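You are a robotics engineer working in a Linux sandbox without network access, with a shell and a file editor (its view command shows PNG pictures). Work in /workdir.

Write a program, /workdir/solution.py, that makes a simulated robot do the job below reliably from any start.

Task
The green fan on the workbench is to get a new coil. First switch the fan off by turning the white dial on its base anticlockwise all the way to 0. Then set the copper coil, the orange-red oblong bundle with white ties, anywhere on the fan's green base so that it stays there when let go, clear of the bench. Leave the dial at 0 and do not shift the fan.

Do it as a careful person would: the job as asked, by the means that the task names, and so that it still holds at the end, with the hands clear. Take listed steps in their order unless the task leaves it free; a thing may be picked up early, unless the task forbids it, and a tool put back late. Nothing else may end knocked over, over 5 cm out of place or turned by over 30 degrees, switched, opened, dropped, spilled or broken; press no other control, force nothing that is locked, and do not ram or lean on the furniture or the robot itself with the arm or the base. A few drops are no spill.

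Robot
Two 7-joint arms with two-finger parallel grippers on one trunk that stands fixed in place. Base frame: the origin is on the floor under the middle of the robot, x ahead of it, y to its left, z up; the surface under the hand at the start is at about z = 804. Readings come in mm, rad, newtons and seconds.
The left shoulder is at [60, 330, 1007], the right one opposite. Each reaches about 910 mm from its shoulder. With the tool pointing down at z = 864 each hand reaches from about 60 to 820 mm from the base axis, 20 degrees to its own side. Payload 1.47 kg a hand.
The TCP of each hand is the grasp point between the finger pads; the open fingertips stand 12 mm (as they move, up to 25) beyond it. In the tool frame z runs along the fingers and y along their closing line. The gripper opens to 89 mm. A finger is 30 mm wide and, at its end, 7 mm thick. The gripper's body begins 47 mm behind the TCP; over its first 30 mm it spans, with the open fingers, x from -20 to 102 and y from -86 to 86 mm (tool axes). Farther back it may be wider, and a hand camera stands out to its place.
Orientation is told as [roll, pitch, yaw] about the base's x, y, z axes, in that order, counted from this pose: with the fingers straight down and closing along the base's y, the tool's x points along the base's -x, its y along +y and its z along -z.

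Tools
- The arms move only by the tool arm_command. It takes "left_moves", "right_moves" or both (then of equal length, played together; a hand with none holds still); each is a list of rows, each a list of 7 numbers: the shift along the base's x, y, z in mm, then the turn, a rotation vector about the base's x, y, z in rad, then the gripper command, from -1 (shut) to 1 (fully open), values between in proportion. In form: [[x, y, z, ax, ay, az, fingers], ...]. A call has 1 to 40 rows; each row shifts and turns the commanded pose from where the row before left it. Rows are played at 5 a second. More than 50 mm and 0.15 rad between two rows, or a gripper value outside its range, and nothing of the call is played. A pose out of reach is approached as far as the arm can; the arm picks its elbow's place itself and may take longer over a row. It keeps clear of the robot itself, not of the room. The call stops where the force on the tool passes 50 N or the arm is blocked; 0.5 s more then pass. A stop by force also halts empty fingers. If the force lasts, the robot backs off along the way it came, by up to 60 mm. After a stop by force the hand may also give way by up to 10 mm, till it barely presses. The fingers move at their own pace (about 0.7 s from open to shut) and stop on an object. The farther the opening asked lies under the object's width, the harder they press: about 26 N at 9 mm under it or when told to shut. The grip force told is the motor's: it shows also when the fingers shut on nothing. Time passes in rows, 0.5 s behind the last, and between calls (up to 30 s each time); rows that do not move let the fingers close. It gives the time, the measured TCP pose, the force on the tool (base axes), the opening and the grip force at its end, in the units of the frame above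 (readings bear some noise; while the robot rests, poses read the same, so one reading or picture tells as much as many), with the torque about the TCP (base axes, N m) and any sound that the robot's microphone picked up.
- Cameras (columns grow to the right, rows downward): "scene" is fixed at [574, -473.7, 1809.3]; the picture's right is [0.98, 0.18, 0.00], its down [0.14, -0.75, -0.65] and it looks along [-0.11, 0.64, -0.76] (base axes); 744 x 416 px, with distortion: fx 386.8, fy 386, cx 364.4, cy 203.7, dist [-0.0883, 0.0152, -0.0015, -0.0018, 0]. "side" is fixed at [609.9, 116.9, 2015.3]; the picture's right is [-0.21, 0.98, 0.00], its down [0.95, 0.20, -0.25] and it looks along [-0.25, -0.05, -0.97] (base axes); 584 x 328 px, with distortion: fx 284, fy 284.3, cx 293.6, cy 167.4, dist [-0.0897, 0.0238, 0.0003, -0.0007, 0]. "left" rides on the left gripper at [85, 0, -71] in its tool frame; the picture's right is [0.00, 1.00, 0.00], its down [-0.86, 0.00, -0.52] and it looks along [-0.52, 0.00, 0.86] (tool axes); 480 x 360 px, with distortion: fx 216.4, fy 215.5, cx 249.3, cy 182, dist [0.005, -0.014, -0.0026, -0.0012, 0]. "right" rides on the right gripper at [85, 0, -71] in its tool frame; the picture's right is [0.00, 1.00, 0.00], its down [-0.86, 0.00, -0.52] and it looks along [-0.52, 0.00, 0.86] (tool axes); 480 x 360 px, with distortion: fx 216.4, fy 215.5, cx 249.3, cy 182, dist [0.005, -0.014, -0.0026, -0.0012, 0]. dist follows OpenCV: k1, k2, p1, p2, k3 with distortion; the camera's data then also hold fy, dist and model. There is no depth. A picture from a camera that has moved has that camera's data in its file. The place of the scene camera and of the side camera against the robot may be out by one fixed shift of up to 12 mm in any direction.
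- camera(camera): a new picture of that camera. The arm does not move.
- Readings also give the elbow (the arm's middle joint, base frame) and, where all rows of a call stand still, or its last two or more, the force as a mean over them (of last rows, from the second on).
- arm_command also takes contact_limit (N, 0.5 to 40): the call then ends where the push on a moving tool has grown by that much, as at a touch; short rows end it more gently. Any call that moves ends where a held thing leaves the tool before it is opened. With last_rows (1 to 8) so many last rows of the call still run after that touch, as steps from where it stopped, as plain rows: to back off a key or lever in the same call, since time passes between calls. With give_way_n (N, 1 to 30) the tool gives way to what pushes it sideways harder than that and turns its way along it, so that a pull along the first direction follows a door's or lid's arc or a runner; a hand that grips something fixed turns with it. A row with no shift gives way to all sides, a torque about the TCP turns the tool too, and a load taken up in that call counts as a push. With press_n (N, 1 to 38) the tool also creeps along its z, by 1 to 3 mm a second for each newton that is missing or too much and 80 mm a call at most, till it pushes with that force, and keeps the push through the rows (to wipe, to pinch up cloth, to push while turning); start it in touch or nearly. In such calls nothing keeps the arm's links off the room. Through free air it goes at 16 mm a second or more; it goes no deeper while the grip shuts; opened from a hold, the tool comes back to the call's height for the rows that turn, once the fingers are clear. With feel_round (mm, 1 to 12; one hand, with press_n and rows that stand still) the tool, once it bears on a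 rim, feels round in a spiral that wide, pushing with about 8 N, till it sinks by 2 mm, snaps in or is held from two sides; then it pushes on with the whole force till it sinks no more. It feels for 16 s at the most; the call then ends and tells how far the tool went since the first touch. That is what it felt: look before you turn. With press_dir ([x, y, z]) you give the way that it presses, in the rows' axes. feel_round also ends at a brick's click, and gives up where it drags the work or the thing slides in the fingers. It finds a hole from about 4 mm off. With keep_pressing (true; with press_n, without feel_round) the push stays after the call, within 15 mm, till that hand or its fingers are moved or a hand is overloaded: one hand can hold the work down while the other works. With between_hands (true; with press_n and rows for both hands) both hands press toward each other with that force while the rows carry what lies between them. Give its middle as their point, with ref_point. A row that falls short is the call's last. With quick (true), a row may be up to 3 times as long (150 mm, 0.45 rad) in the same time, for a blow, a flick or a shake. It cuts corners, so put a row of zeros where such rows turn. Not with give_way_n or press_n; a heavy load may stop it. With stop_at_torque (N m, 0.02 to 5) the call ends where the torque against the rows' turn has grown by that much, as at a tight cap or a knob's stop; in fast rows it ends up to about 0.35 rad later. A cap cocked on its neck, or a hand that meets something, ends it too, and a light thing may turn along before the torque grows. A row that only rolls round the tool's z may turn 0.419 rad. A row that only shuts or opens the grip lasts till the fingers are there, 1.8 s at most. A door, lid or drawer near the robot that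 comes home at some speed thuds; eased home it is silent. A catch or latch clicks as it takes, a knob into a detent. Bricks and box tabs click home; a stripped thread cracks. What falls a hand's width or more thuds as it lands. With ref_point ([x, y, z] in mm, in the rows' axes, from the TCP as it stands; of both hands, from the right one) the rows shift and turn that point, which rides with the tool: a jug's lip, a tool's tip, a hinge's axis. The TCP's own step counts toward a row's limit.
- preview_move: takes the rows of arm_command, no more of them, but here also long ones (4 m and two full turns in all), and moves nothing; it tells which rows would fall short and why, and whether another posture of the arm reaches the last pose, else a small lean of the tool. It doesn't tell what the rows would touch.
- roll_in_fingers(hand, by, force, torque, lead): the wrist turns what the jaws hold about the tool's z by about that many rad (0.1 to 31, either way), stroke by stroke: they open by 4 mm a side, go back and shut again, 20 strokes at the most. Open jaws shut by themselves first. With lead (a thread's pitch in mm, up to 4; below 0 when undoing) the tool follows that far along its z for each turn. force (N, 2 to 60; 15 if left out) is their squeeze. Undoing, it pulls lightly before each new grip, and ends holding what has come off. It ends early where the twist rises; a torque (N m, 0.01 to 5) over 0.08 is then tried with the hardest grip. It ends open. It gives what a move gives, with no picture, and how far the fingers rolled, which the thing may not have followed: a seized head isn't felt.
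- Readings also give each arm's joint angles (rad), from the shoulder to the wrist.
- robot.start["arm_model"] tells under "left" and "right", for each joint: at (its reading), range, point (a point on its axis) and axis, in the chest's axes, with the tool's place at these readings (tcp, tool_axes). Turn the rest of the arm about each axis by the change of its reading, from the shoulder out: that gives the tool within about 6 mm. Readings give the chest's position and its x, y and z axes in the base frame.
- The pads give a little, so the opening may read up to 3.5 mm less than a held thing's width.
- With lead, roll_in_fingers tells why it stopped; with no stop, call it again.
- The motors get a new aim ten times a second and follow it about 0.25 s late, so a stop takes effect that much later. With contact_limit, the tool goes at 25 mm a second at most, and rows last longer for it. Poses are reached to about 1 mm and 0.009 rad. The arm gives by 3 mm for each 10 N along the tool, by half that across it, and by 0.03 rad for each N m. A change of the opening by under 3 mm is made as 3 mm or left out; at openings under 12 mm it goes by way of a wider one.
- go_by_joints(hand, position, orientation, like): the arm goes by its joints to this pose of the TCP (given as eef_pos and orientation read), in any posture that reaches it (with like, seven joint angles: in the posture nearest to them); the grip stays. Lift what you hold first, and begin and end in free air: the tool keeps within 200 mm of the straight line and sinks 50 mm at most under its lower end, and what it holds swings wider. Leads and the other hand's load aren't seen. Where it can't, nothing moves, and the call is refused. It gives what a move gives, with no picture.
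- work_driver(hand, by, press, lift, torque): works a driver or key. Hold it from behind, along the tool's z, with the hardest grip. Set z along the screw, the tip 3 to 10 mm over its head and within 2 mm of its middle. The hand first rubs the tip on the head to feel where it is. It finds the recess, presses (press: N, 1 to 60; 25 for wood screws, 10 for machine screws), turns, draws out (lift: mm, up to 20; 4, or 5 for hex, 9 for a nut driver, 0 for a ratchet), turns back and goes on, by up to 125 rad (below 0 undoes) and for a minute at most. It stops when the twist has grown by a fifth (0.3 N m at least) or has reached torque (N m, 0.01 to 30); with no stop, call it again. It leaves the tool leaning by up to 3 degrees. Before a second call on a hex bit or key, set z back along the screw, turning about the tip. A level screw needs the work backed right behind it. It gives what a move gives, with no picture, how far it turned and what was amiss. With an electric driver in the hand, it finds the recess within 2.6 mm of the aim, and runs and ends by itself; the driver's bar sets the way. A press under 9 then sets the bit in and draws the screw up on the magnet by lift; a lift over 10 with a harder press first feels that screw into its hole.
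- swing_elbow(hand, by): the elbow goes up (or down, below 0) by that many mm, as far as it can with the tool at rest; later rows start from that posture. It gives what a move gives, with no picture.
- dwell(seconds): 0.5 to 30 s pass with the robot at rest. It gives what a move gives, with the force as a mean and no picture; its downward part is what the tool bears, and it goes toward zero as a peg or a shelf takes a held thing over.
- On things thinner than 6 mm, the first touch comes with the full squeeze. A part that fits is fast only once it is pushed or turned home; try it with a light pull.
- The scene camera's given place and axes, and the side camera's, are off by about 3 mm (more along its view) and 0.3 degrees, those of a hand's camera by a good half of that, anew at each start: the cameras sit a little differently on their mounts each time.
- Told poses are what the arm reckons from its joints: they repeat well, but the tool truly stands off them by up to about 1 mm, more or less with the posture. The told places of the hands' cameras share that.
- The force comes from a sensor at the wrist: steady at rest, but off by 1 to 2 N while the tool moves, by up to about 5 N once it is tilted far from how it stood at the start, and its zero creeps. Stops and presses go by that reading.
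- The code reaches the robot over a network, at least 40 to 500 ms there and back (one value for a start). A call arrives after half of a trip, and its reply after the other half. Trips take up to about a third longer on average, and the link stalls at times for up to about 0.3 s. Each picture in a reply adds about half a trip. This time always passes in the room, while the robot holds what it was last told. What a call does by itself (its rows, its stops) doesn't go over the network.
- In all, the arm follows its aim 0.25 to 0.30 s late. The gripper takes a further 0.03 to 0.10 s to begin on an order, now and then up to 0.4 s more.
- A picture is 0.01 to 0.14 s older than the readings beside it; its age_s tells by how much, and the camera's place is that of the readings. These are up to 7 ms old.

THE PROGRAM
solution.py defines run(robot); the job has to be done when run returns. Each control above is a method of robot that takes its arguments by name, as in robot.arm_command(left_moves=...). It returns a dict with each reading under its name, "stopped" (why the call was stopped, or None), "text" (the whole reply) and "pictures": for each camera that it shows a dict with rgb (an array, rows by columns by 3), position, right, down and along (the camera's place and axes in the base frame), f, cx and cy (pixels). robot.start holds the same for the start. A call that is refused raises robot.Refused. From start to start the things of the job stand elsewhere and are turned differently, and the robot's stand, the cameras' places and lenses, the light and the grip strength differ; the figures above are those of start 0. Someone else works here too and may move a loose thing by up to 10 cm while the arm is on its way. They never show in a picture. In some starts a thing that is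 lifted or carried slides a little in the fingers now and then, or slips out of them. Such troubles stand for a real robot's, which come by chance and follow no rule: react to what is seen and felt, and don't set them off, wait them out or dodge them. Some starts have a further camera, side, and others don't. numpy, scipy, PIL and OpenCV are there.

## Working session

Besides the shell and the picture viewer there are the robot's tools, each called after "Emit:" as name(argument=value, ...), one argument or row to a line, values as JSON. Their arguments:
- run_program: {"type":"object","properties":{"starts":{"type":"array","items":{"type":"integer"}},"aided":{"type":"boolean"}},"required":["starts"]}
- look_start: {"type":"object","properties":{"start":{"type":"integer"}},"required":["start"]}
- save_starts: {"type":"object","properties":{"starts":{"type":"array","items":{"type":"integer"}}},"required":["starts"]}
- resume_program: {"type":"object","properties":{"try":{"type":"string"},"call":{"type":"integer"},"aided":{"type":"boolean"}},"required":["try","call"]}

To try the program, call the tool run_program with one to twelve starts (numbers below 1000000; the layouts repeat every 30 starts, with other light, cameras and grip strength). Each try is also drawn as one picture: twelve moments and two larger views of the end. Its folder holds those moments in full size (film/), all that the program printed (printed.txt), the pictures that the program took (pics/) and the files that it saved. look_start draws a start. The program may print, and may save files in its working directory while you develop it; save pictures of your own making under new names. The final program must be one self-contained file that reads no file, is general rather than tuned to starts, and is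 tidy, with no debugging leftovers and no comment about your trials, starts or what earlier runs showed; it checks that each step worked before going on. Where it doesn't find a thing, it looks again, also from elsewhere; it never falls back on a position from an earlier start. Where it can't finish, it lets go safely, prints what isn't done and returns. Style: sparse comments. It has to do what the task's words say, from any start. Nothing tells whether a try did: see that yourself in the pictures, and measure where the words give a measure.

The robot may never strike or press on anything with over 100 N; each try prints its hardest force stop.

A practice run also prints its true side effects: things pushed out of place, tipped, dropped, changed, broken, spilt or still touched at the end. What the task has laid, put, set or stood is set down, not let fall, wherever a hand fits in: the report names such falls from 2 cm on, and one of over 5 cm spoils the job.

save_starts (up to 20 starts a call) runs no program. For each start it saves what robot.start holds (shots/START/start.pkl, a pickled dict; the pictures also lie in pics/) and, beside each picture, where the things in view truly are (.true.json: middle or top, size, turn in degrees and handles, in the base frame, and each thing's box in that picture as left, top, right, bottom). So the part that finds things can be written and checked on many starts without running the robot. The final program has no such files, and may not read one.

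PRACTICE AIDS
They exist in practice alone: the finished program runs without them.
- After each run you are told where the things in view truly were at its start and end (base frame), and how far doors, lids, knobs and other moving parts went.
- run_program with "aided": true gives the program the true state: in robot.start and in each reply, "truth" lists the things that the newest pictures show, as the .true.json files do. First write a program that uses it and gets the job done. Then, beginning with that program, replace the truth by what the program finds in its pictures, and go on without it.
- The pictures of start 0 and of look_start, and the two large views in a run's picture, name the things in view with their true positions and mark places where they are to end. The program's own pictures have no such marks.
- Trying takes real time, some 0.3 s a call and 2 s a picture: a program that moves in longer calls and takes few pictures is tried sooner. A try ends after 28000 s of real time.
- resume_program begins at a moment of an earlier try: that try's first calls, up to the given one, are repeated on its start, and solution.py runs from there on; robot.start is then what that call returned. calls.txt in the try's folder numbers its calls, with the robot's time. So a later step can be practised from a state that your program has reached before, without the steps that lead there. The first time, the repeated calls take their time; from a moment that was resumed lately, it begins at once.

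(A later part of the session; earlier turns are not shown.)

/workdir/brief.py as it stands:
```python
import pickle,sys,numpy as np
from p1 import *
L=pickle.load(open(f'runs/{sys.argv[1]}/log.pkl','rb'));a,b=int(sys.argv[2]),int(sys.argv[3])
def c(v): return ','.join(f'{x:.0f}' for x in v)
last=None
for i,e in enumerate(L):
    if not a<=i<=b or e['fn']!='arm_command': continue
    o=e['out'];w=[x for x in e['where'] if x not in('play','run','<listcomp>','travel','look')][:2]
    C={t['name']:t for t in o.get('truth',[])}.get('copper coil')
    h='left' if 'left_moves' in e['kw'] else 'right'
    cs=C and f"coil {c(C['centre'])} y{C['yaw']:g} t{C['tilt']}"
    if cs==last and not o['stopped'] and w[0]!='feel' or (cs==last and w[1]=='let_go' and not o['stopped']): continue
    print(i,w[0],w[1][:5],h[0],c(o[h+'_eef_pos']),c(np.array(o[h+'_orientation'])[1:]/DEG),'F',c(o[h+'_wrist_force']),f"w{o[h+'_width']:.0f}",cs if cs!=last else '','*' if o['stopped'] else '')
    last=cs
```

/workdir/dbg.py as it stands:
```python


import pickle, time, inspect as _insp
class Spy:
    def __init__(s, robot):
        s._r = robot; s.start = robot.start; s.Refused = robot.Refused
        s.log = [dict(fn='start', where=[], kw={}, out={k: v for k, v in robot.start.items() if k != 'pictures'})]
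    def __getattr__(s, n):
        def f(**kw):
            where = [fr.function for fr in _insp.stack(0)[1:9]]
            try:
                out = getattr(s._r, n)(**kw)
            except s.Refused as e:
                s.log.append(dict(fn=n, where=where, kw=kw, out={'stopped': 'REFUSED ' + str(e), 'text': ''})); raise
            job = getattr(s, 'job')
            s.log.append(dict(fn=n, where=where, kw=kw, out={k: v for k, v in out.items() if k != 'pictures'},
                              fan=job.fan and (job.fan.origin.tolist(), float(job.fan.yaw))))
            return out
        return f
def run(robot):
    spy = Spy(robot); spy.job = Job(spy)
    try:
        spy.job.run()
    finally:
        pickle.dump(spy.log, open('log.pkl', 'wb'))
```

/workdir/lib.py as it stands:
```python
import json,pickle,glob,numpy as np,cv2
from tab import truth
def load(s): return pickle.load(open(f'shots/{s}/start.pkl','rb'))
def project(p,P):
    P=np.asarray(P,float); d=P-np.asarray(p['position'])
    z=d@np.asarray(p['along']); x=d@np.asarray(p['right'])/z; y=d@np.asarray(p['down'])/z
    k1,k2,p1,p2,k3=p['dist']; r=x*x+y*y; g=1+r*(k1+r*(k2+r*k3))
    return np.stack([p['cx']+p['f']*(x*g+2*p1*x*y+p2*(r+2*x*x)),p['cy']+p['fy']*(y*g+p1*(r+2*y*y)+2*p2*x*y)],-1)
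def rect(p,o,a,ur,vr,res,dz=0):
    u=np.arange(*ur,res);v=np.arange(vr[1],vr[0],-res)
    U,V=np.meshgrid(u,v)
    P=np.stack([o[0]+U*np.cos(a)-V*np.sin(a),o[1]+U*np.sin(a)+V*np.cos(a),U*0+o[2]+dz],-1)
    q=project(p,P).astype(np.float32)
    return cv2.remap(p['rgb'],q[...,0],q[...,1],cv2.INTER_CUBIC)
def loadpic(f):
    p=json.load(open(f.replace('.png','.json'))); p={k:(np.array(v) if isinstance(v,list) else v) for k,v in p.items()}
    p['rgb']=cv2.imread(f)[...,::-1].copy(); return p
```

Emit:
run_program(
  starts=[23,5,9,10,1,7,11,21],
  aided=true,
)

```text
start 23: the program ran to its end; ended at 239 s after 131 calls; force stops 0; side effects: none; picture: runs/023_start23/film.png
truly, at the start (base frame, mm): fan speed dial middle [418.0, 139.0, 876.0], turned to 80.0 degrees (shut 0.0, open 120.0); copper coil middle [364.0, -141.0, 827.0], turned 167.0 degrees; floor fan middle [482.0, 167.0, 1009.0], turned 89.0 degrees; fan rotor middle [582.0, 155.0, 1344.0], turned to 45308.4 degrees (shut 0.0, open 360.0); fan head middle [629.0, 210.0, 1312.0], turned to -0.2 degrees (shut 0.0, open -24.0)
truly, at the end (base frame, mm): fan speed dial middle [418.0, 139.0, 876.0], turned to 0.0 degrees (shut 0.0, open 120.0); copper coil middle [479.0, 171.0, 885.0], turned -133.0 degrees; floor fan middle [482.0, 167.0, 1009.0], turned 89.0 degrees; fan rotor middle [582.0, 155.0, 1344.0], turned to 295785.3 degrees (shut 0.0, open 360.0); fan head middle [629.0, 210.0, 1312.0], turned to -0.2 degrees (shut 0.0, open -24.0)
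truly, parts that move: fan speed dial turns from 0 (shut) to 120 (open) degrees: 80 at the start, -0 to 80 on the way, 0 at the end; fan rotor turns from 0 (shut) to 360 (open) degrees: 45308.4 at the start, 45308.4 to 295785 on the way, 295785 at the end; fan head turns from 0 (shut) to -24 (open) degrees: -0.2 at the start, -0.2 to -0.2 on the way, -0.2 at the end; left bench drawer slides from 0 (shut) to 320 (open) mm: 0 at the start, 0 to 0 on the way, 0 at the end; middle bench drawer slides from 0 (shut) to 320 (open) mm: 0 at the start, 0 to 0 on the way, 0 at the end
Setback: the coil slid in the fingers
Setback: TEST drop at -70
Setback: stopped in row 4 (left hand): the held thing left the tool; the commanded pose is now the measured one
The dial is at 0.
The coil lies on the fan's base.

start 5: the program ran to its end; ended at 157 s after 108 calls; force stops 0; side effects: none; picture: runs/023_start5/film.png
truly, at the start (base frame, mm): fan speed dial middle [526.0, 159.0, 857.0], turned to 80.0 degrees (shut 0.0, open 120.0); copper coil middle [470.0, -137.0, 808.0], turned 166.0 degrees; floor fan middle [586.0, 195.0, 990.0], turned 96.0 degrees; fan rotor middle [687.0, 196.0, 1326.0], turned to 44646.3 degrees (shut 0.0, open 360.0)
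truly, at the end (base frame, mm): fan speed dial middle [526.0, 159.0, 857.0], turned to 0.0 degrees (shut 0.0, open 120.0); copper coil middle [582.0, 198.0, 866.0], turned -126.0 degrees; floor fan middle [586.0, 195.0, 990.0], turned 96.0 degrees; fan rotor middle [687.0, 196.0, 1326.0], turned to 259753.4 degrees (shut 0.0, open 360.0)
truly, parts that move: fan speed dial turns from 0 (shut) to 120 (open) degrees: 80 at the start, 0 to 80 on the way, 0 at the end; fan rotor turns from 0 (shut) to 360 (open) degrees: 44646.3 at the start, 44646.3 to 259753 on the way, 259753 at the end; left bench drawer slides from 0 (shut) to 320 (open) mm: 0 at the start, 0 to 0 on the way, 0 at the end; fan head turns from 0 (shut) to -24 (open) degrees: -0.2 at the start, -0.2 to -0.2 on the way, -0.2 at the end
Setback: stopped in row 8 (left hand): the held thing left the tool; the commanded pose is now the measured one
Setback: TEST drop at -35
The dial is at 0.
The coil lies on the fan's base.

start 9: the program ran to its end; ended at 148 s after 108 calls; force stops 0; side effects: none; picture: runs/023_start9/film.png
truly, at the start (base frame, mm): fan speed dial middle [480.0, 161.0, 868.0], turned to 80.0 degrees (shut 0.0, open 120.0); copper coil middle [388.0, -132.0, 819.0], turned 175.0 degrees; floor fan middle [531.0, 208.0, 1001.0], turned 107.0 degrees; fan rotor middle [630.0, 229.0, 1336.0], turned to 45970.5 degrees (shut 0.0, open 360.0); fan head middle [657.0, 295.0, 1304.0], turned to -0.2 degrees (shut 0.0, open -24.0)
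truly, at the end (base frame, mm): fan speed dial middle [480.0, 161.0, 868.0], turned to 0.0 degrees (shut 0.0, open 120.0); copper coil middle [527.0, 210.0, 877.0], turned 65.0 degrees; floor fan middle [531.0, 208.0, 1001.0], turned 107.0 degrees; fan rotor middle [630.0, 229.0, 1336.0], turned to 256599.7 degrees (shut 0.0, open 360.0); fan head middle [657.0, 295.0, 1304.0], turned to -0.2 degrees (shut 0.0, open -24.0)
truly, parts that move: fan speed dial turns from 0 (shut) to 120 (open) degrees: 80 at the start, -0 to 80 on the way, 0 at the end; fan rotor turns from 0 (shut) to 360 (open) degrees: 45970.5 at the start, 45970.5 to 256600 on the way, 256600 at the end; fan head turns from 0 (shut) to -24 (open) degrees: -0.2 at the start, -0.2 to -0.2 on the way, -0.2 at the end; left bench drawer slides from 0 (shut) to 320 (open) mm: 0 at the start, 0 to 0 on the way, 0 at the end
Setback: the coil slid in the fingers
Setback: TEST drop at -75
The dial is at 0.
The coil lies on the fan's base.

start 10: the program ran to its end; ended at 119 s after 82 calls; force stops 0; side effects: none; picture: runs/023_start10/film.png
truly, at the start (base frame, mm): fan speed dial middle [530.0, 121.0, 873.0], turned to 80.0 degrees (shut 0.0, open 120.0); copper coil middle [375.0, -98.0, 824.0], turned -1.0 degrees; floor fan middle [593.0, 150.0, 1006.0], turned 90.0 degrees; fan rotor middle [694.0, 142.0, 1341.0], turned to 44887.0 degrees (shut 0.0, open 360.0)
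truly, at the end (base frame, mm): fan speed dial middle [530.0, 121.0, 873.0], turned to 0.0 degrees (shut 0.0, open 120.0); copper coil middle [590.0, 152.0, 888.0], turned 29.0 degrees; floor fan middle [593.0, 150.0, 1006.0], turned 90.0 degrees
truly, parts that move: fan speed dial turns from 0 (shut) to 120 (open) degrees: 80 at the start, -0 to 80 on the way, 0 at the end; fan rotor turns from 0 (shut) to 360 (open) degrees: 44887 at the start, 44887 to 256842 on the way, 256842 at the end; left bench drawer slides from 0 (shut) to 320 (open) mm: 0 at the start, 0 to 0 on the way, 0 at the end; fan head turns from 0 (shut) to -24 (open) degrees: -0.2 at the start, -0.2 to -0.2 on the way, -0.2 at the end
Setback: TEST drop at -100
The dial is at 0.
The coil lies on the fan's base.

start 1: the program ran to its end; ended at 116 s after 77 calls; force stops 0; side effects: none; picture: runs/023_start1/film.png
truly, at the start (base frame, mm): fan speed dial middle [621.0, 32.0, 875.0], turned to 80.0 degrees (shut 0.0, open 120.0); copper coil middle [367.0, -94.0, 826.0], turned 137.0 degrees; floor fan middle [673.0, 78.0, 1008.0], turned 107.0 degrees
truly, at the end (base frame, mm): fan speed dial middle [621.0, 32.0, 875.0], turned to 0.0 degrees (shut 0.0, open 120.0); copper coil middle [669.0, 81.0, 884.0], turned 65.0 degrees; floor fan middle [673.0, 78.0, 1008.0], turned 107.0 degrees
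truly, parts that move: fan speed dial turns from 0 (shut) to 120 (open) degrees: 80 at the start, 0 to 80.1 on the way, 0 at the end; left bench drawer slides from 0 (shut) to 320 (open) mm: 0 at the start, 0 to 0 on the way, 0 at the end; fan rotor turns from 0 (shut) to 360 (open) degrees: 90627.9 at the start, 90627.9 to 263001 on the way, 263001 at the end; fan head turns from 0 (shut) to -24 (open) degrees: -0.2 at the start, -0.2 to -0.2 on the way, -0.2 at the end; middle bench drawer slides from 0 (shut) to 320 (open) mm: 0 at the start, 0 to 0 on the way, 0 at the end
Setback: TEST drop at -120
The dial is at 0.
The coil lies on the fan's base.

start 7: the program ran to its end; ended at 181 s after 107 calls; force stops 0; side effects: none; picture: runs/023_start7/film.png
truly, at the start (base frame, mm): fan speed dial middle [659.0, 28.0, 861.0], turned to 80.0 degrees (shut 0.0, open 120.0); copper coil middle [359.0, -105.0, 813.0], turned 169.0 degrees; floor fan middle [720.0, 60.0, 994.0], turned 92.0 degrees
truly, at the end (base frame, mm): fan speed dial middle [659.0, 28.0, 861.0], turned to 0.0 degrees (shut 0.0, open 120.0); copper coil middle [717.0, 63.0, 871.0], turned 50.0 degrees; floor fan middle [720.0, 60.0, 994.0], turned 92.0 degrees
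truly, parts that move: fan speed dial turns from 0 (shut) to 120 (open) degrees: 80 at the start, 0 to 80 on the way, 0 at the end; left bench drawer slides from 0 (shut) to 320 (open) mm: 0 at the start, 0 to 0 on the way, 0 at the end; fan rotor turns from 0 (shut) to 360 (open) degrees: 97187.4 at the start, 97187.4 to 283206 on the way, 283206 at the end; fan head turns from 0 (shut) to -24 (open) degrees: -0.2 at the start, -0.2 to -0.2 on the way, -0.2 at the end; middle bench drawer slides from 0 (shut) to 320 (open) mm: 0 at the start, 0 to 0 on the way, 0 at the end
Setback: TEST drop at -80
Setback: the coil is not in the fingers
The dial is at 0.
The coil lies on the fan's base.

start 11: the program ran to its end; ended at 147 s after 83 calls; force stops 0; side effects: none; picture: runs/023_start11/film.png
truly, at the start (base frame, mm): fan speed dial middle [542.0, 41.0, 865.0], turned to 80.0 degrees (shut 0.0, open 120.0); copper coil middle [295.0, -178.0, 817.0], turned -46.0 degrees; floor fan middle [607.0, 65.0, 998.0], turned 85.0 degrees; fan rotor middle [707.0, 48.0, 1334.0], turned to 44586.1 degrees (shut 0.0, open 360.0)
truly, at the end (base frame, mm): fan speed dial middle [542.0, 41.0, 865.0], turned to 0.0 degrees (shut 0.0, open 120.0); copper coil middle [604.0, 69.0, 881.0], turned 53.0 degrees; floor fan middle [607.0, 65.0, 998.0], turned 85.0 degrees
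truly, parts that move: fan speed dial turns from 0 (shut) to 120 (open) degrees: 80 at the start, 0 to 80 on the way, 0 at the end; fan rotor turns from 0 (shut) to 360 (open) degrees: 44586.1 at the start, 44586.1 to 290999 on the way, 290999 at the end; left bench drawer slides from 0 (shut) to 320 (open) mm: 0 at the start, 0 to 0 on the way, 0 at the end; fan head turns from 0 (shut) to -24 (open) degrees: -0.2 at the start, -0.2 to -0.2 on the way, -0.2 at the end; middle bench drawer slides from 0 (shut) to 320 (open) mm: 0 at the start, 0 to 0 on the way, 0 at the end
Setback: TEST drop at 15
The dial is at 0.
The coil lies on the fan's base.

start 21: the program ran to its end; ended at 152 s after 83 calls; force stops 0; side effects: none; picture: runs/023_start21/film.png
truly, at the start (base frame, mm): fan speed dial middle [704.0, 59.0, 869.0], turned to 80.0 degrees (shut 0.0, open 120.0); copper coil middle [362.0, 54.0, 820.0], turned -71.0 degrees; floor fan middle [757.0, 105.0, 1002.0], turned 106.0 degrees
truly, at the end (base frame, mm): fan speed dial middle [704.0, 59.0, 869.0], turned to 0.0 degrees (shut 0.0, open 120.0); copper coil middle [752.0, 106.0, 878.0], turned -117.0 degrees; floor fan middle [757.0, 105.0, 1002.0], turned 106.0 degrees
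truly, parts that move: fan speed dial turns from 0 (shut) to 120 (open) degrees: 80 at the start, 0 to 80 on the way, 0 at the end; left bench drawer slides from 0 (shut) to 320 (open) mm: 0 at the start, 0 to 0 on the way, 0 at the end; fan head turns from 0 (shut) to -24 (open) degrees: -0.2 at the start, -0.2 to -0.2 on the way, -0.2 at the end; fan rotor turns from 0 (shut) to 360 (open) degrees: 293669 at the start, 293669 to 293669 on the way, 293669 at the end
Setback: TEST drop at -55
The dial is at 0.
The coil lies on the fan's base.
```

```bash
cd /workdir && python audit.py '023*' | grep -v "^   " | sed 's/ |l Tz[^|]*/ /' | cut -c1-200; python brief.py 023_start23 34 48 | grep lift; python brief.py 023_start9 34 48 | grep lift; python brief.py 023_start7 40 100 | cut -c1-110; python - <<'EOF'
import pickle
for r in('5','23'):
    L=pickle.load(open(f'runs/022_start{r}/log.pkl','rb'))
    print([i for i,e in enumerate(L) if 'overlook_fan' in e['where'] and 'inspect' in e['where']][:3])
EOF
sed -n '46,48p' runs/022_start5/calls.txt | cut -c1-100
cat > varR.py <<'EOF'


_run = run
def run(robot):
    print('keys', 'arm_model' in robot.start, list(robot.start.get('pictures', {})))
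    if 'arm_model' not in robot.start:
        robot.start['arm_model'] = MODEL
    robot.start['pictures'] = dict.fromkeys(('scene', 'right', 'left'))
    _run(robot)
EOF
python - <<'EOF'
from lib import load
m=load(5)['arm_model'];m2=load(23)['arm_model']
print(m['left']['point'][0],m2['left']['point'][0])
open('varR.py','a').write('MODEL = %r\n'%{n:{'point':[list(m[n]['point'][0])]} for n in('left','right')})
EOF
cat p1.py p2.py dbg.py varR.py > solution.py
```

```text
023_start1 n78 t116 Fmax 3.6@65 |l Fz-1.8 rel[0. 0. 0.] tilt180>180 at[67.2  0.8 17.6]
023_start10 n83 t119 Fmax 3.5@41 |l Fz-2.5 rel[ 0. -1. -5.] tilt90>90 at[68.2 -0.8 24.2]
023_start11 n84 t146 Fmax 2.8@46 |l Fz-1.9 rel[0. 0. 0.] tilt90>90 at[67.6  0.6 24.1]
023_start21 n84 t152 Fmax 4.3@73 |l Fz-3.5 rel[  2.  -3. -17.] tilt16>0 at[67.2  1.6 16.1]
023_start23 n132 t239 Fmax 4.2@91 |l Fz-2.3 rel[ 0.  0. -1.] tilt0>0 at[68.2  1.5 17.3]
023_start5 n109 t157 Fmax 3.2@68 |l Fz-2.0 rel[ 1.  0. -3.] tilt2>0 at[67.6  1.6 17.6]
023_start7 n108 t181 Fmax 3.5@95 |l Fz-2.2 rel[0. 0. 0.] tilt180>180 at[68.5  1.4 18.1]
023_start9 n109 t148 Fmax 3.1@20 |l Fz-2.2 rel[0. 0. 0.] tilt180>180 at[67.2  0.2 18.3]
39 grip lift_ l 354,-221,840 30,77 F -0,0,0 w48 coil 353,-227,827 y167 t0 
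41 move lift_ l 354,-221,868 30,77 F 0,-0,-2 w48 coil 352,-227,827 y168 t0 
44 move lift_ l 406,-36,860 30,85 F 0,-0,-3 w48 coil 405,-40,822 y175 t0 
40 move carry l 586,-0,943 27,123 F 0,-0,-4 w48 coil 589,-4,930 y-147 t3 
41 grip carry l 586,-0,944 27,123 F -0,0,-0 w60 coil 485,-106,813 y58 t180 
59 feel reach l 479,-103,826 30,146 F -1,-0,-0 w66  
61 grip lift_ l 479,-103,826 30,147 F -0,0,-0 w48 coil 485,-106,813 y57 t180 
63 move lift_ l 479,-102,854 30,147 F -0,-0,-3 w48 coil 485,-106,841 y57 t180 
65 move carry l 505,-78,862 30,146 F -1,0,-3 w48 coil 510,-82,849 y56 t180 
67 move carry l 712,66,942 29,140 F 0,0,-3 w48 coil 717,63,922 y50 t179 
69 move lay_c l 712,66,930 30,140 F -0,1,-0 w47 coil 716,60,871 y42 t180 
70 feel lay_c l 712,66,929 30,139 F -0,0,-0 w0  *
91 feel reach l 712,65,880 30,132 F 0,-0,-0 w62  
93 grip lift_ l 711,65,880 30,132 F -1,1,1 w48 coil 716,61,871 y42 t180 
95 move lift_ l 711,64,907 30,132 F -0,0,-4 w48 coil 716,60,898 y42 t180 
97 move carry l 711,67,942 30,140 F -0,-0,-3 w48 coil 716,63,932 y50 t180 
99 move lay_c l 712,66,920 30,140 F -0,0,-3 w48 coil 717,62,910 y50 t180 
100 feel lay_c l 712,66,880 30,140 F -0,0,-2 w48 coil 717,63,871 y50 t180 *
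[46, 72, 98]
[46, 72, 98]
46 76.6 s arm_command
47 76.8 s camera
48 77.0 s camera
[60.0, 330.0, 0.0] [60.0, 330.0, 0.0]
```

Emit:
resume_program(
  try="022_start5",
  call=46,
  aided=true,
)

```text
start 5: the program ran to its end; ended at 200 s after 78 calls; force stops 0; side effects: none; picture: runs/024_start5/film.png
truly, at the start (base frame, mm): fan speed dial middle [526.0, 159.0, 857.0], turned to 80.0 degrees (shut 0.0, open 120.0); copper coil middle [470.0, -137.0, 808.0], turned 166.0 degrees; floor fan middle [586.0, 195.0, 990.0], turned 96.0 degrees; fan rotor middle [687.0, 196.0, 1326.0], turned to 44646.3 degrees (shut 0.0, open 360.0)
truly, at the end (base frame, mm): fan speed dial middle [526.0, 159.0, 857.0], turned to 0.0 degrees (shut 0.0, open 120.0); copper coil middle [580.0, 201.0, 866.0], turned 54.0 degrees; floor fan middle [586.0, 195.0, 990.0], turned 96.0 degrees; fan rotor middle [687.0, 196.0, 1326.0], turned to 259248.3 degrees (shut 0.0, open 360.0)
truly, parts that move: fan speed dial turns from 0 (shut) to 120 (open) degrees: 80 at the start, -0 to 80 on the way, 0 at the end; fan rotor turns from 0 (shut) to 360 (open) degrees: 44646.3 at the start, 44646.3 to 259248 on the way, 259248 at the end; left bench drawer slides from 0 (shut) to 320 (open) mm: 0 at the start, 0 to 0 on the way, 0 at the end; fan head turns from 0 (shut) to -24 (open) degrees: -0.2 at the start, -0.2 to -0.2 on the way, -0.2 at the end
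keys True []
Setback: stopped in row 8 (left hand): the held thing left the tool; the commanded pose is now the measured one
The dial is at 0.
The coil lies on the fan's base.
```

Emit:
resume_program(
  try="022_start23",
  call=72,
  aided=true,
)

```text
start 23: the program ran to its end; ended at 229 s after 51 calls; force stops 0; side effects: none; picture: runs/025_start23/film.png
truly, at the start (base frame, mm): fan speed dial middle [418.0, 139.0, 876.0], turned to 80.0 degrees (shut 0.0, open 120.0); copper coil middle [364.0, -141.0, 827.0], turned 167.0 degrees; floor fan middle [482.0, 167.0, 1009.0], turned 89.0 degrees; fan rotor middle [582.0, 155.0, 1344.0], turned to 45308.4 degrees (shut 0.0, open 360.0); fan head middle [629.0, 210.0, 1312.0], turned to -0.2 degrees (shut 0.0, open -24.0)
truly, at the end (base frame, mm): fan speed dial middle [418.0, 139.0, 876.0], turned to 0.0 degrees (shut 0.0, open 120.0); copper coil middle [477.0, 169.0, 891.0], turned -148.0 degrees; floor fan middle [482.0, 167.0, 1009.0], turned 89.0 degrees; fan rotor middle [582.0, 155.0, 1344.0], turned to 294606.5 degrees (shut 0.0, open 360.0); fan head middle [629.0, 210.0, 1312.0], turned to -0.2 degrees (shut 0.0, open -24.0)
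truly, parts that move: fan speed dial turns from 0 (shut) to 120 (open) degrees: 80 at the start, -0 to 80 on the way, 0 at the end; fan rotor turns from 0 (shut) to 360 (open) degrees: 45308.4 at the start, 45308.4 to 294606 on the way, 294606 at the end; fan head turns from 0 (shut) to -24 (open) degrees: -0.2 at the start, -0.2 to -0.2 on the way, -0.2 at the end; left bench drawer slides from 0 (shut) to 320 (open) mm: 0 at the start, 0 to 0 on the way, 0 at the end; middle bench drawer slides from 0 (shut) to 320 (open) mm: 0 at the start, 0 to 0 on the way, 0 at the end
keys True []
The dial is at 0.
The coil lies on the fan's base.
```

```bash
cd /workdir && cat p1.py p2.py > solution.py && python -c "import solution" && awk 'length>120' solution.py; grep -n -E "#|TEST|truth|pickle" solution.py; md5sum solution.py
```

```text
26:# Fan frame: origin under the dial on the flat top of the base, x toward the column.
42:# ---------------------------------------------------------------- geometry
155:# ---------------------------------------------------------------- seeing
408:# ---------------------------------------------------------------- planning
530:# ---------------------------------------------------------------- moving
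607:# ---------------------------------------------------------------- the job
726:        setting = settings[int(np.mean(settings) > sweep / 2)]  # the view along the ridge reads best
741:        # The jaws keep some play round the ridge, so that they cannot drag the fan.
790:        # By the base the jaws may lack room or the coil may lie rolled, so the opening varies from go to go.
b8631c2d829a60b8b6ae640e7cea64c9  solution.py
```

Emit:
run_program(
  starts=[310,311,312,313,314,315,316,317,318,319],
)

```text
start 310: the program ran to its end; ended at 88 s after 55 calls; force stops 0; side effects: none; picture: runs/026_start310/film.png
truly, at the start (base frame, mm): fan speed dial middle [530.0, 121.0, 861.0], turned to 80.0 degrees (shut 0.0, open 120.0); copper coil middle [375.0, -98.0, 813.0], turned -1.0 degrees; floor fan middle [593.0, 150.0, 994.0], turned 90.0 degrees; fan rotor middle [694.0, 142.0, 1330.0], turned to 44826.9 degrees (shut 0.0, open 360.0)
truly, at the end (base frame, mm): fan speed dial middle [530.0, 121.0, 861.0], turned to 0.0 degrees (shut 0.0, open 120.0); copper coil middle [590.0, 153.0, 871.0], turned 48.0 degrees; floor fan middle [593.0, 150.0, 994.0], turned 90.0 degrees
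truly, parts that move: fan speed dial turns from 0 (shut) to 120 (open) degrees: 80 at the start, -0 to 80 on the way, 0 at the end; fan rotor turns from 0 (shut) to 360 (open) degrees: 44826.9 at the start, 44826.9 to 259128 on the way, 259128 at the end; left bench drawer slides from 0 (shut) to 320 (open) mm: 0 at the start, 0 to 0 on the way, 0 at the end; fan head turns from 0 (shut) to -24 (open) degrees: -0.2 at the start, -0.2 to -0.2 on the way, -0.2 at the end
The dial is at 0.
The coil lies on the fan's base.

start 311: the program ran to its end; ended at 121 s after 76 calls; force stops 0; side effects: none; picture: runs/026_start311/film.png
truly, at the start (base frame, mm): fan speed dial middle [542.0, 41.0, 874.0], turned to 80.0 degrees (shut 0.0, open 120.0); copper coil middle [295.0, -178.0, 826.0], turned -46.0 degrees; floor fan middle [607.0, 65.0, 1007.0], turned 85.0 degrees
truly, at the end (base frame, mm): fan speed dial middle [542.0, 41.0, 874.0], turned to 0.0 degrees (shut 0.0, open 120.0); copper coil middle [602.0, 72.0, 884.0], turned 43.0 degrees; floor fan middle [607.0, 65.0, 1007.0], turned 85.0 degrees
truly, parts that move: fan speed dial turns from 0 (shut) to 120 (open) degrees: 80 at the start, 0 to 80 on the way, 0 at the end; left bench drawer slides from 0 (shut) to 320 (open) mm: 0 at the start, 0 to 0 on the way, 0 at the end; fan rotor turns from 0 (shut) to 360 (open) degrees: 121679 at the start, 121679 to 315027 on the way, 315027 at the end; fan head turns from 0 (shut) to -24 (open) degrees: -0.2 at the start, -0.2 to -0.2 on the way, -0.2 at the end; middle bench drawer slides from 0 (shut) to 320 (open) mm: 0 at the start, 0 to 0 on the way, 0 at the end
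Setback: the coil is not between the fingers
The dial is at 0.
The coil lies on the fan's base.

start 312: the program ran to its end; ended at 111 s after 55 calls; force stops 0; side effects: none; picture: runs/026_start312/film.png
truly, at the start (base frame, mm): fan speed dial middle [450.0, 113.0, 875.0], turned to 80.0 degrees (shut 0.0, open 120.0); copper coil middle [423.0, -186.0, 827.0], turned -49.0 degrees; floor fan middle [497.0, 164.0, 1008.0], turned 112.0 degrees; fan rotor middle [594.0, 193.0, 1344.0], turned to 46753.0 degrees (shut 0.0, open 360.0); fan head middle [614.0, 262.0, 1312.0], turned to -0.2 degrees (shut 0.0, open -24.0)
truly, at the end (base frame, mm): fan speed dial middle [450.0, 113.0, 875.0], turned to 0.0 degrees (shut 0.0, open 120.0); copper coil middle [492.0, 167.0, 885.0], turned -109.0 degrees; floor fan middle [497.0, 164.0, 1008.0], turned 112.0 degrees; fan head middle [614.0, 262.0, 1312.0], turned to -0.2 degrees (shut 0.0, open -24.0); fan rotor middle [594.0, 193.0, 1344.0], turned to 294702.9 degrees (shut 0.0, open 360.0)
truly, parts that move: fan speed dial turns from 0 (shut) to 120 (open) degrees: 80 at the start, -0 to 80.1 on the way, 0 at the end; fan rotor turns from 0 (shut) to 360 (open) degrees: 46753 at the start, 46753 to 294703 on the way, 294703 at the end; fan head turns from 0 (shut) to -24 (open) degrees: -0.2 at the start, -0.2 to -0.2 on the way, -0.2 at the end; left bench drawer slides from 0 (shut) to 320 (open) mm: 0 at the start, 0 to 0 on the way, 0 at the end; middle bench drawer slides from 0 (shut) to 320 (open) mm: 0 at the start, 0 to 0 on the way, 0 at the end
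The dial is at 0.
The coil lies on the fan's base.

start 313: the program ran to its end; ended at 116 s after 68 calls; force stops 0; side effects: none; picture: runs/026_start313/film.png
truly, at the start (base frame, mm): fan speed dial middle [628.0, 16.0, 873.0], turned to 80.0 degrees (shut 0.0, open 120.0); copper coil middle [412.0, -194.0, 824.0], turned -105.0 degrees; floor fan middle [682.0, 60.0, 1006.0], turned 104.0 degrees; fan head middle [812.0, 141.0, 1309.0], turned to -0.2 degrees (shut 0.0, open -24.0); fan rotor middle [782.0, 76.0, 1341.0], turned to 44887.0 degrees (shut 0.0, open 360.0)
truly, at the end (base frame, mm): fan speed dial middle [628.0, 16.0, 873.0], turned to 0.0 degrees (shut 0.0, open 120.0); copper coil middle [677.0, 62.0, 882.0], turned -118.0 degrees; floor fan middle [682.0, 60.0, 1006.0], turned 104.0 degrees
truly, parts that move: fan speed dial turns from 0 (shut) to 120 (open) degrees: 80 at the start, 0 to 80 on the way, 0 at the end; fan head turns from 0 (shut) to -24 (open) degrees: -0.2 at the start, -0.2 to -0.2 on the way, -0.2 at the end; fan rotor turns from 0 (shut) to 360 (open) degrees: 44887 at the start, 44887 to 269301 on the way, 269301 at the end; left bench drawer slides from 0 (shut) to 320 (open) mm: 0 at the start, 0 to 0 on the way, 0 at the end
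The dial is at 0.
The coil lies on the fan's base.

start 314: the program ran to its end; ended at 99 s after 50 calls; force stops 0; side effects: none; picture: runs/026_start314/film.png
truly, at the start (base frame, mm): fan speed dial middle [584.0, 97.0, 873.0], turned to 80.0 degrees (shut 0.0, open 120.0); copper coil middle [330.0, -20.0, 825.0], turned 157.0 degrees; floor fan middle [652.0, 111.0, 1006.0], turned 76.0 degrees
truly, at the end (base frame, mm): fan speed dial middle [584.0, 97.0, 873.0], turned to 0.0 degrees (shut 0.0, open 120.0); copper coil middle [651.0, 114.0, 883.0], turned -146.0 degrees; floor fan middle [652.0, 111.0, 1006.0], turned 76.0 degrees
truly, parts that move: fan speed dial turns from 0 (shut) to 120 (open) degrees: 80 at the start, 0 to 80 on the way, 0 at the end; left bench drawer slides from 0 (shut) to 320 (open) mm: 0 at the start, 0 to 0 on the way, 0 at the end; fan rotor turns from 0 (shut) to 360 (open) degrees: 93215.6 at the start, 93215.6 to 295112 on the way, 295112 at the end; fan head turns from 0 (shut) to -24 (open) degrees: -0.2 at the start, -0.2 to -0.2 on the way, -0.2 at the end
The dial is at 0.
The coil lies on the fan's base.

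start 315: the program ran to its end; ended at 159 s after 84 calls; force stops 0; side effects: none; picture: runs/026_start315/film.png
truly, at the start (base frame, mm): fan speed dial middle [602.0, 64.0, 863.0], turned to 80.0 degrees (shut 0.0, open 120.0); copper coil middle [515.0, -149.0, 814.0], turned -101.0 degrees; floor fan middle [658.0, 105.0, 996.0], turned 101.0 degrees
truly, at the end (base frame, mm): fan speed dial middle [602.0, 64.0, 863.0], turned to 0.0 degrees (shut 0.0, open 120.0); copper coil middle [651.0, 108.0, 872.0], turned -121.0 degrees; floor fan middle [658.0, 105.0, 996.0], turned 101.0 degrees
truly, parts that move: fan speed dial turns from 0 (shut) to 120 (open) degrees: 80 at the start, 0 to 80 on the way, 0 at the end; left bench drawer slides from 0 (shut) to 320 (open) mm: 0 at the start, 0 to 0 on the way, 0 at the end; fan rotor turns from 0 (shut) to 360 (open) degrees: 101400 at the start, 101400 to 296771 on the way, 296771 at the end; fan head turns from 0 (shut) to -24 (open) degrees: -0.2 at the start, -0.2 to -0.2 on the way, -0.2 at the end
Setback: stopped in row 7 (left hand): the held thing left the tool; the commanded pose is now the measured one
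The dial is at 0.
The coil lies on the fan's base.

start 316: the program ran to its end; ended at 123 s after 79 calls; force stops 0; side effects: none; picture: runs/026_start316/film.png
truly, at the start (base frame, mm): fan speed dial middle [545.0, 119.0, 866.0], turned to 80.0 degrees (shut 0.0, open 120.0); copper coil middle [432.0, -200.0, 817.0], turned 61.0 degrees; floor fan middle [606.0, 152.0, 999.0], turned 93.0 degrees; fan rotor middle [707.0, 149.0, 1334.0], turned to 44826.9 degrees (shut 0.0, open 360.0)
truly, at the end (base frame, mm): fan speed dial middle [545.0, 119.0, 866.0], turned to 0.0 degrees (shut 0.0, open 120.0); copper coil middle [603.0, 156.0, 875.0], turned 51.0 degrees; floor fan middle [606.0, 152.0, 999.0], turned 93.0 degrees
truly, parts that move: fan speed dial turns from 0 (shut) to 120 (open) degrees: 80 at the start, 0 to 80 on the way, 0 at the end; fan rotor turns from 0 (shut) to 360 (open) degrees: 44826.9 at the start, 44826.9 to 257661 on the way, 257661 at the end; left bench drawer slides from 0 (shut) to 320 (open) mm: 0 at the start, 0 to 0 on the way, 0 at the end; fan head turns from 0 (shut) to -24 (open) degrees: -0.2 at the start, -0.2 to -0.2 on the way, -0.2 at the end
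Setback: stopped in row 13 (left hand): the held thing left the tool; the commanded pose is now the measured one
The dial is at 0.
The coil lies on the fan's base.

start 317: the program ran to its end; ended at 98 s after 54 calls; force stops 0; side effects: none; picture: runs/026_start317/film.png
truly, at the start (base frame, mm): fan speed dial middle [523.0, 149.0, 859.0], turned to 80.0 degrees (shut 0.0, open 120.0); copper coil middle [412.0, -110.0, 810.0], turned -18.0 degrees; floor fan middle [582.0, 185.0, 992.0], turned 96.0 degrees; fan rotor middle [684.0, 187.0, 1327.0], turned to 45368.6 degrees (shut 0.0, open 360.0)
truly, at the end (base frame, mm): fan speed dial middle [523.0, 149.0, 859.0], turned to 0.0 degrees (shut 0.0, open 120.0); copper coil middle [579.0, 188.0, 868.0], turned 54.0 degrees; floor fan middle [582.0, 185.0, 992.0], turned 96.0 degrees; fan rotor middle [684.0, 187.0, 1327.0], turned to 281600.9 degrees (shut 0.0, open 360.0)
truly, parts that move: fan speed dial turns from 0 (shut) to 120 (open) degrees: 80 at the start, 0 to 80 on the way, 0 at the end; fan rotor turns from 0 (shut) to 360 (open) degrees: 45368.6 at the start, 45368.6 to 281601 on the way, 281601 at the end; left bench drawer slides from 0 (shut) to 320 (open) mm: 0 at the start, 0 to 0 on the way, 0 at the end; fan head turns from 0 (shut) to -24 (open) degrees: -0.2 at the start, -0.2 to -0.2 on the way, -0.2 at the end
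The dial is at 0.
The coil lies on the fan's base.

start 318: the program ran to its end; ended at 100 s after 50 calls; force stops 0; side effects: none; picture: runs/026_start318/film.png
truly, at the start (base frame, mm): fan speed dial middle [466.0, 202.0, 872.0], turned to 80.0 degrees (shut 0.0, open 120.0); copper coil middle [445.0, -113.0, 823.0], turned -180.0 degrees; floor fan middle [517.0, 250.0, 1005.0], turned 109.0 degrees; fan rotor middle [615.0, 274.0, 1340.0], turned to 45489.0 degrees (shut 0.0, open 360.0); fan head middle [640.0, 341.0, 1308.0], turned to -0.2 degrees (shut 0.0, open -24.0)
truly, at the end (base frame, mm): fan speed dial middle [466.0, 202.0, 872.0], turned to 0.0 degrees (shut 0.0, open 120.0); copper coil middle [513.0, 252.0, 881.0], turned -113.0 degrees; floor fan middle [517.0, 250.0, 1005.0], turned 109.0 degrees; fan rotor middle [615.0, 274.0, 1340.0], turned to 288841.2 degrees (shut 0.0, open 360.0); fan head middle [640.0, 341.0, 1308.0], turned to -0.2 degrees (shut 0.0, open -24.0)
truly, parts that move: fan speed dial turns from 0 (shut) to 120 (open) degrees: 80 at the start, 0 to 80 on the way, 0 at the end; fan rotor turns from 0 (shut) to 360 (open) degrees: 45489 at the start, 45489 to 288841 on the way, 288841 at the end; fan head turns from 0 (shut) to -24 (open) degrees: -0.2 at the start, -0.2 to -0.2 on the way, -0.2 at the end; left bench drawer slides from 0 (shut) to 320 (open) mm: 0 at the start, 0 to 0 on the way, 0 at the end
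The dial is at 0.
The coil lies on the fan's base.

start 319: the program ran to its end; ended at 102 s after 56 calls; force stops 0; side effects: none; picture: runs/026_start319/film.png
truly, at the start (base frame, mm): fan speed dial middle [586.0, 80.0, 860.0], turned to 80.0 degrees (shut 0.0, open 120.0); copper coil middle [390.0, -173.0, 812.0], turned -148.0 degrees; floor fan middle [654.0, 96.0, 993.0], turned 78.0 degrees
truly, at the end (base frame, mm): fan speed dial middle [586.0, 80.0, 860.0], turned to 0.0 degrees (shut 0.0, open 120.0); copper coil middle [652.0, 100.0, 870.0], turned -144.0 degrees; floor fan middle [654.0, 96.0, 993.0], turned 78.0 degrees
truly, parts that move: fan speed dial turns from 0 (shut) to 120 (open) degrees: 80 at the start, 0 to 80 on the way, 0 at the end; left bench drawer slides from 0 (shut) to 320 (open) mm: 0 at the start, 0 to 0 on the way, 0 at the end; fan rotor turns from 0 (shut) to 360 (open) degrees: 90026.1 at the start, 90026.1 to 288281 on the way, 288281 at the end; fan head turns from 0 (shut) to -24 (open) degrees: -0.2 at the start, -0.2 to -0.2 on the way, -0.2 at the end
The dial is at 0.
The coil lies on the fan's base.
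```

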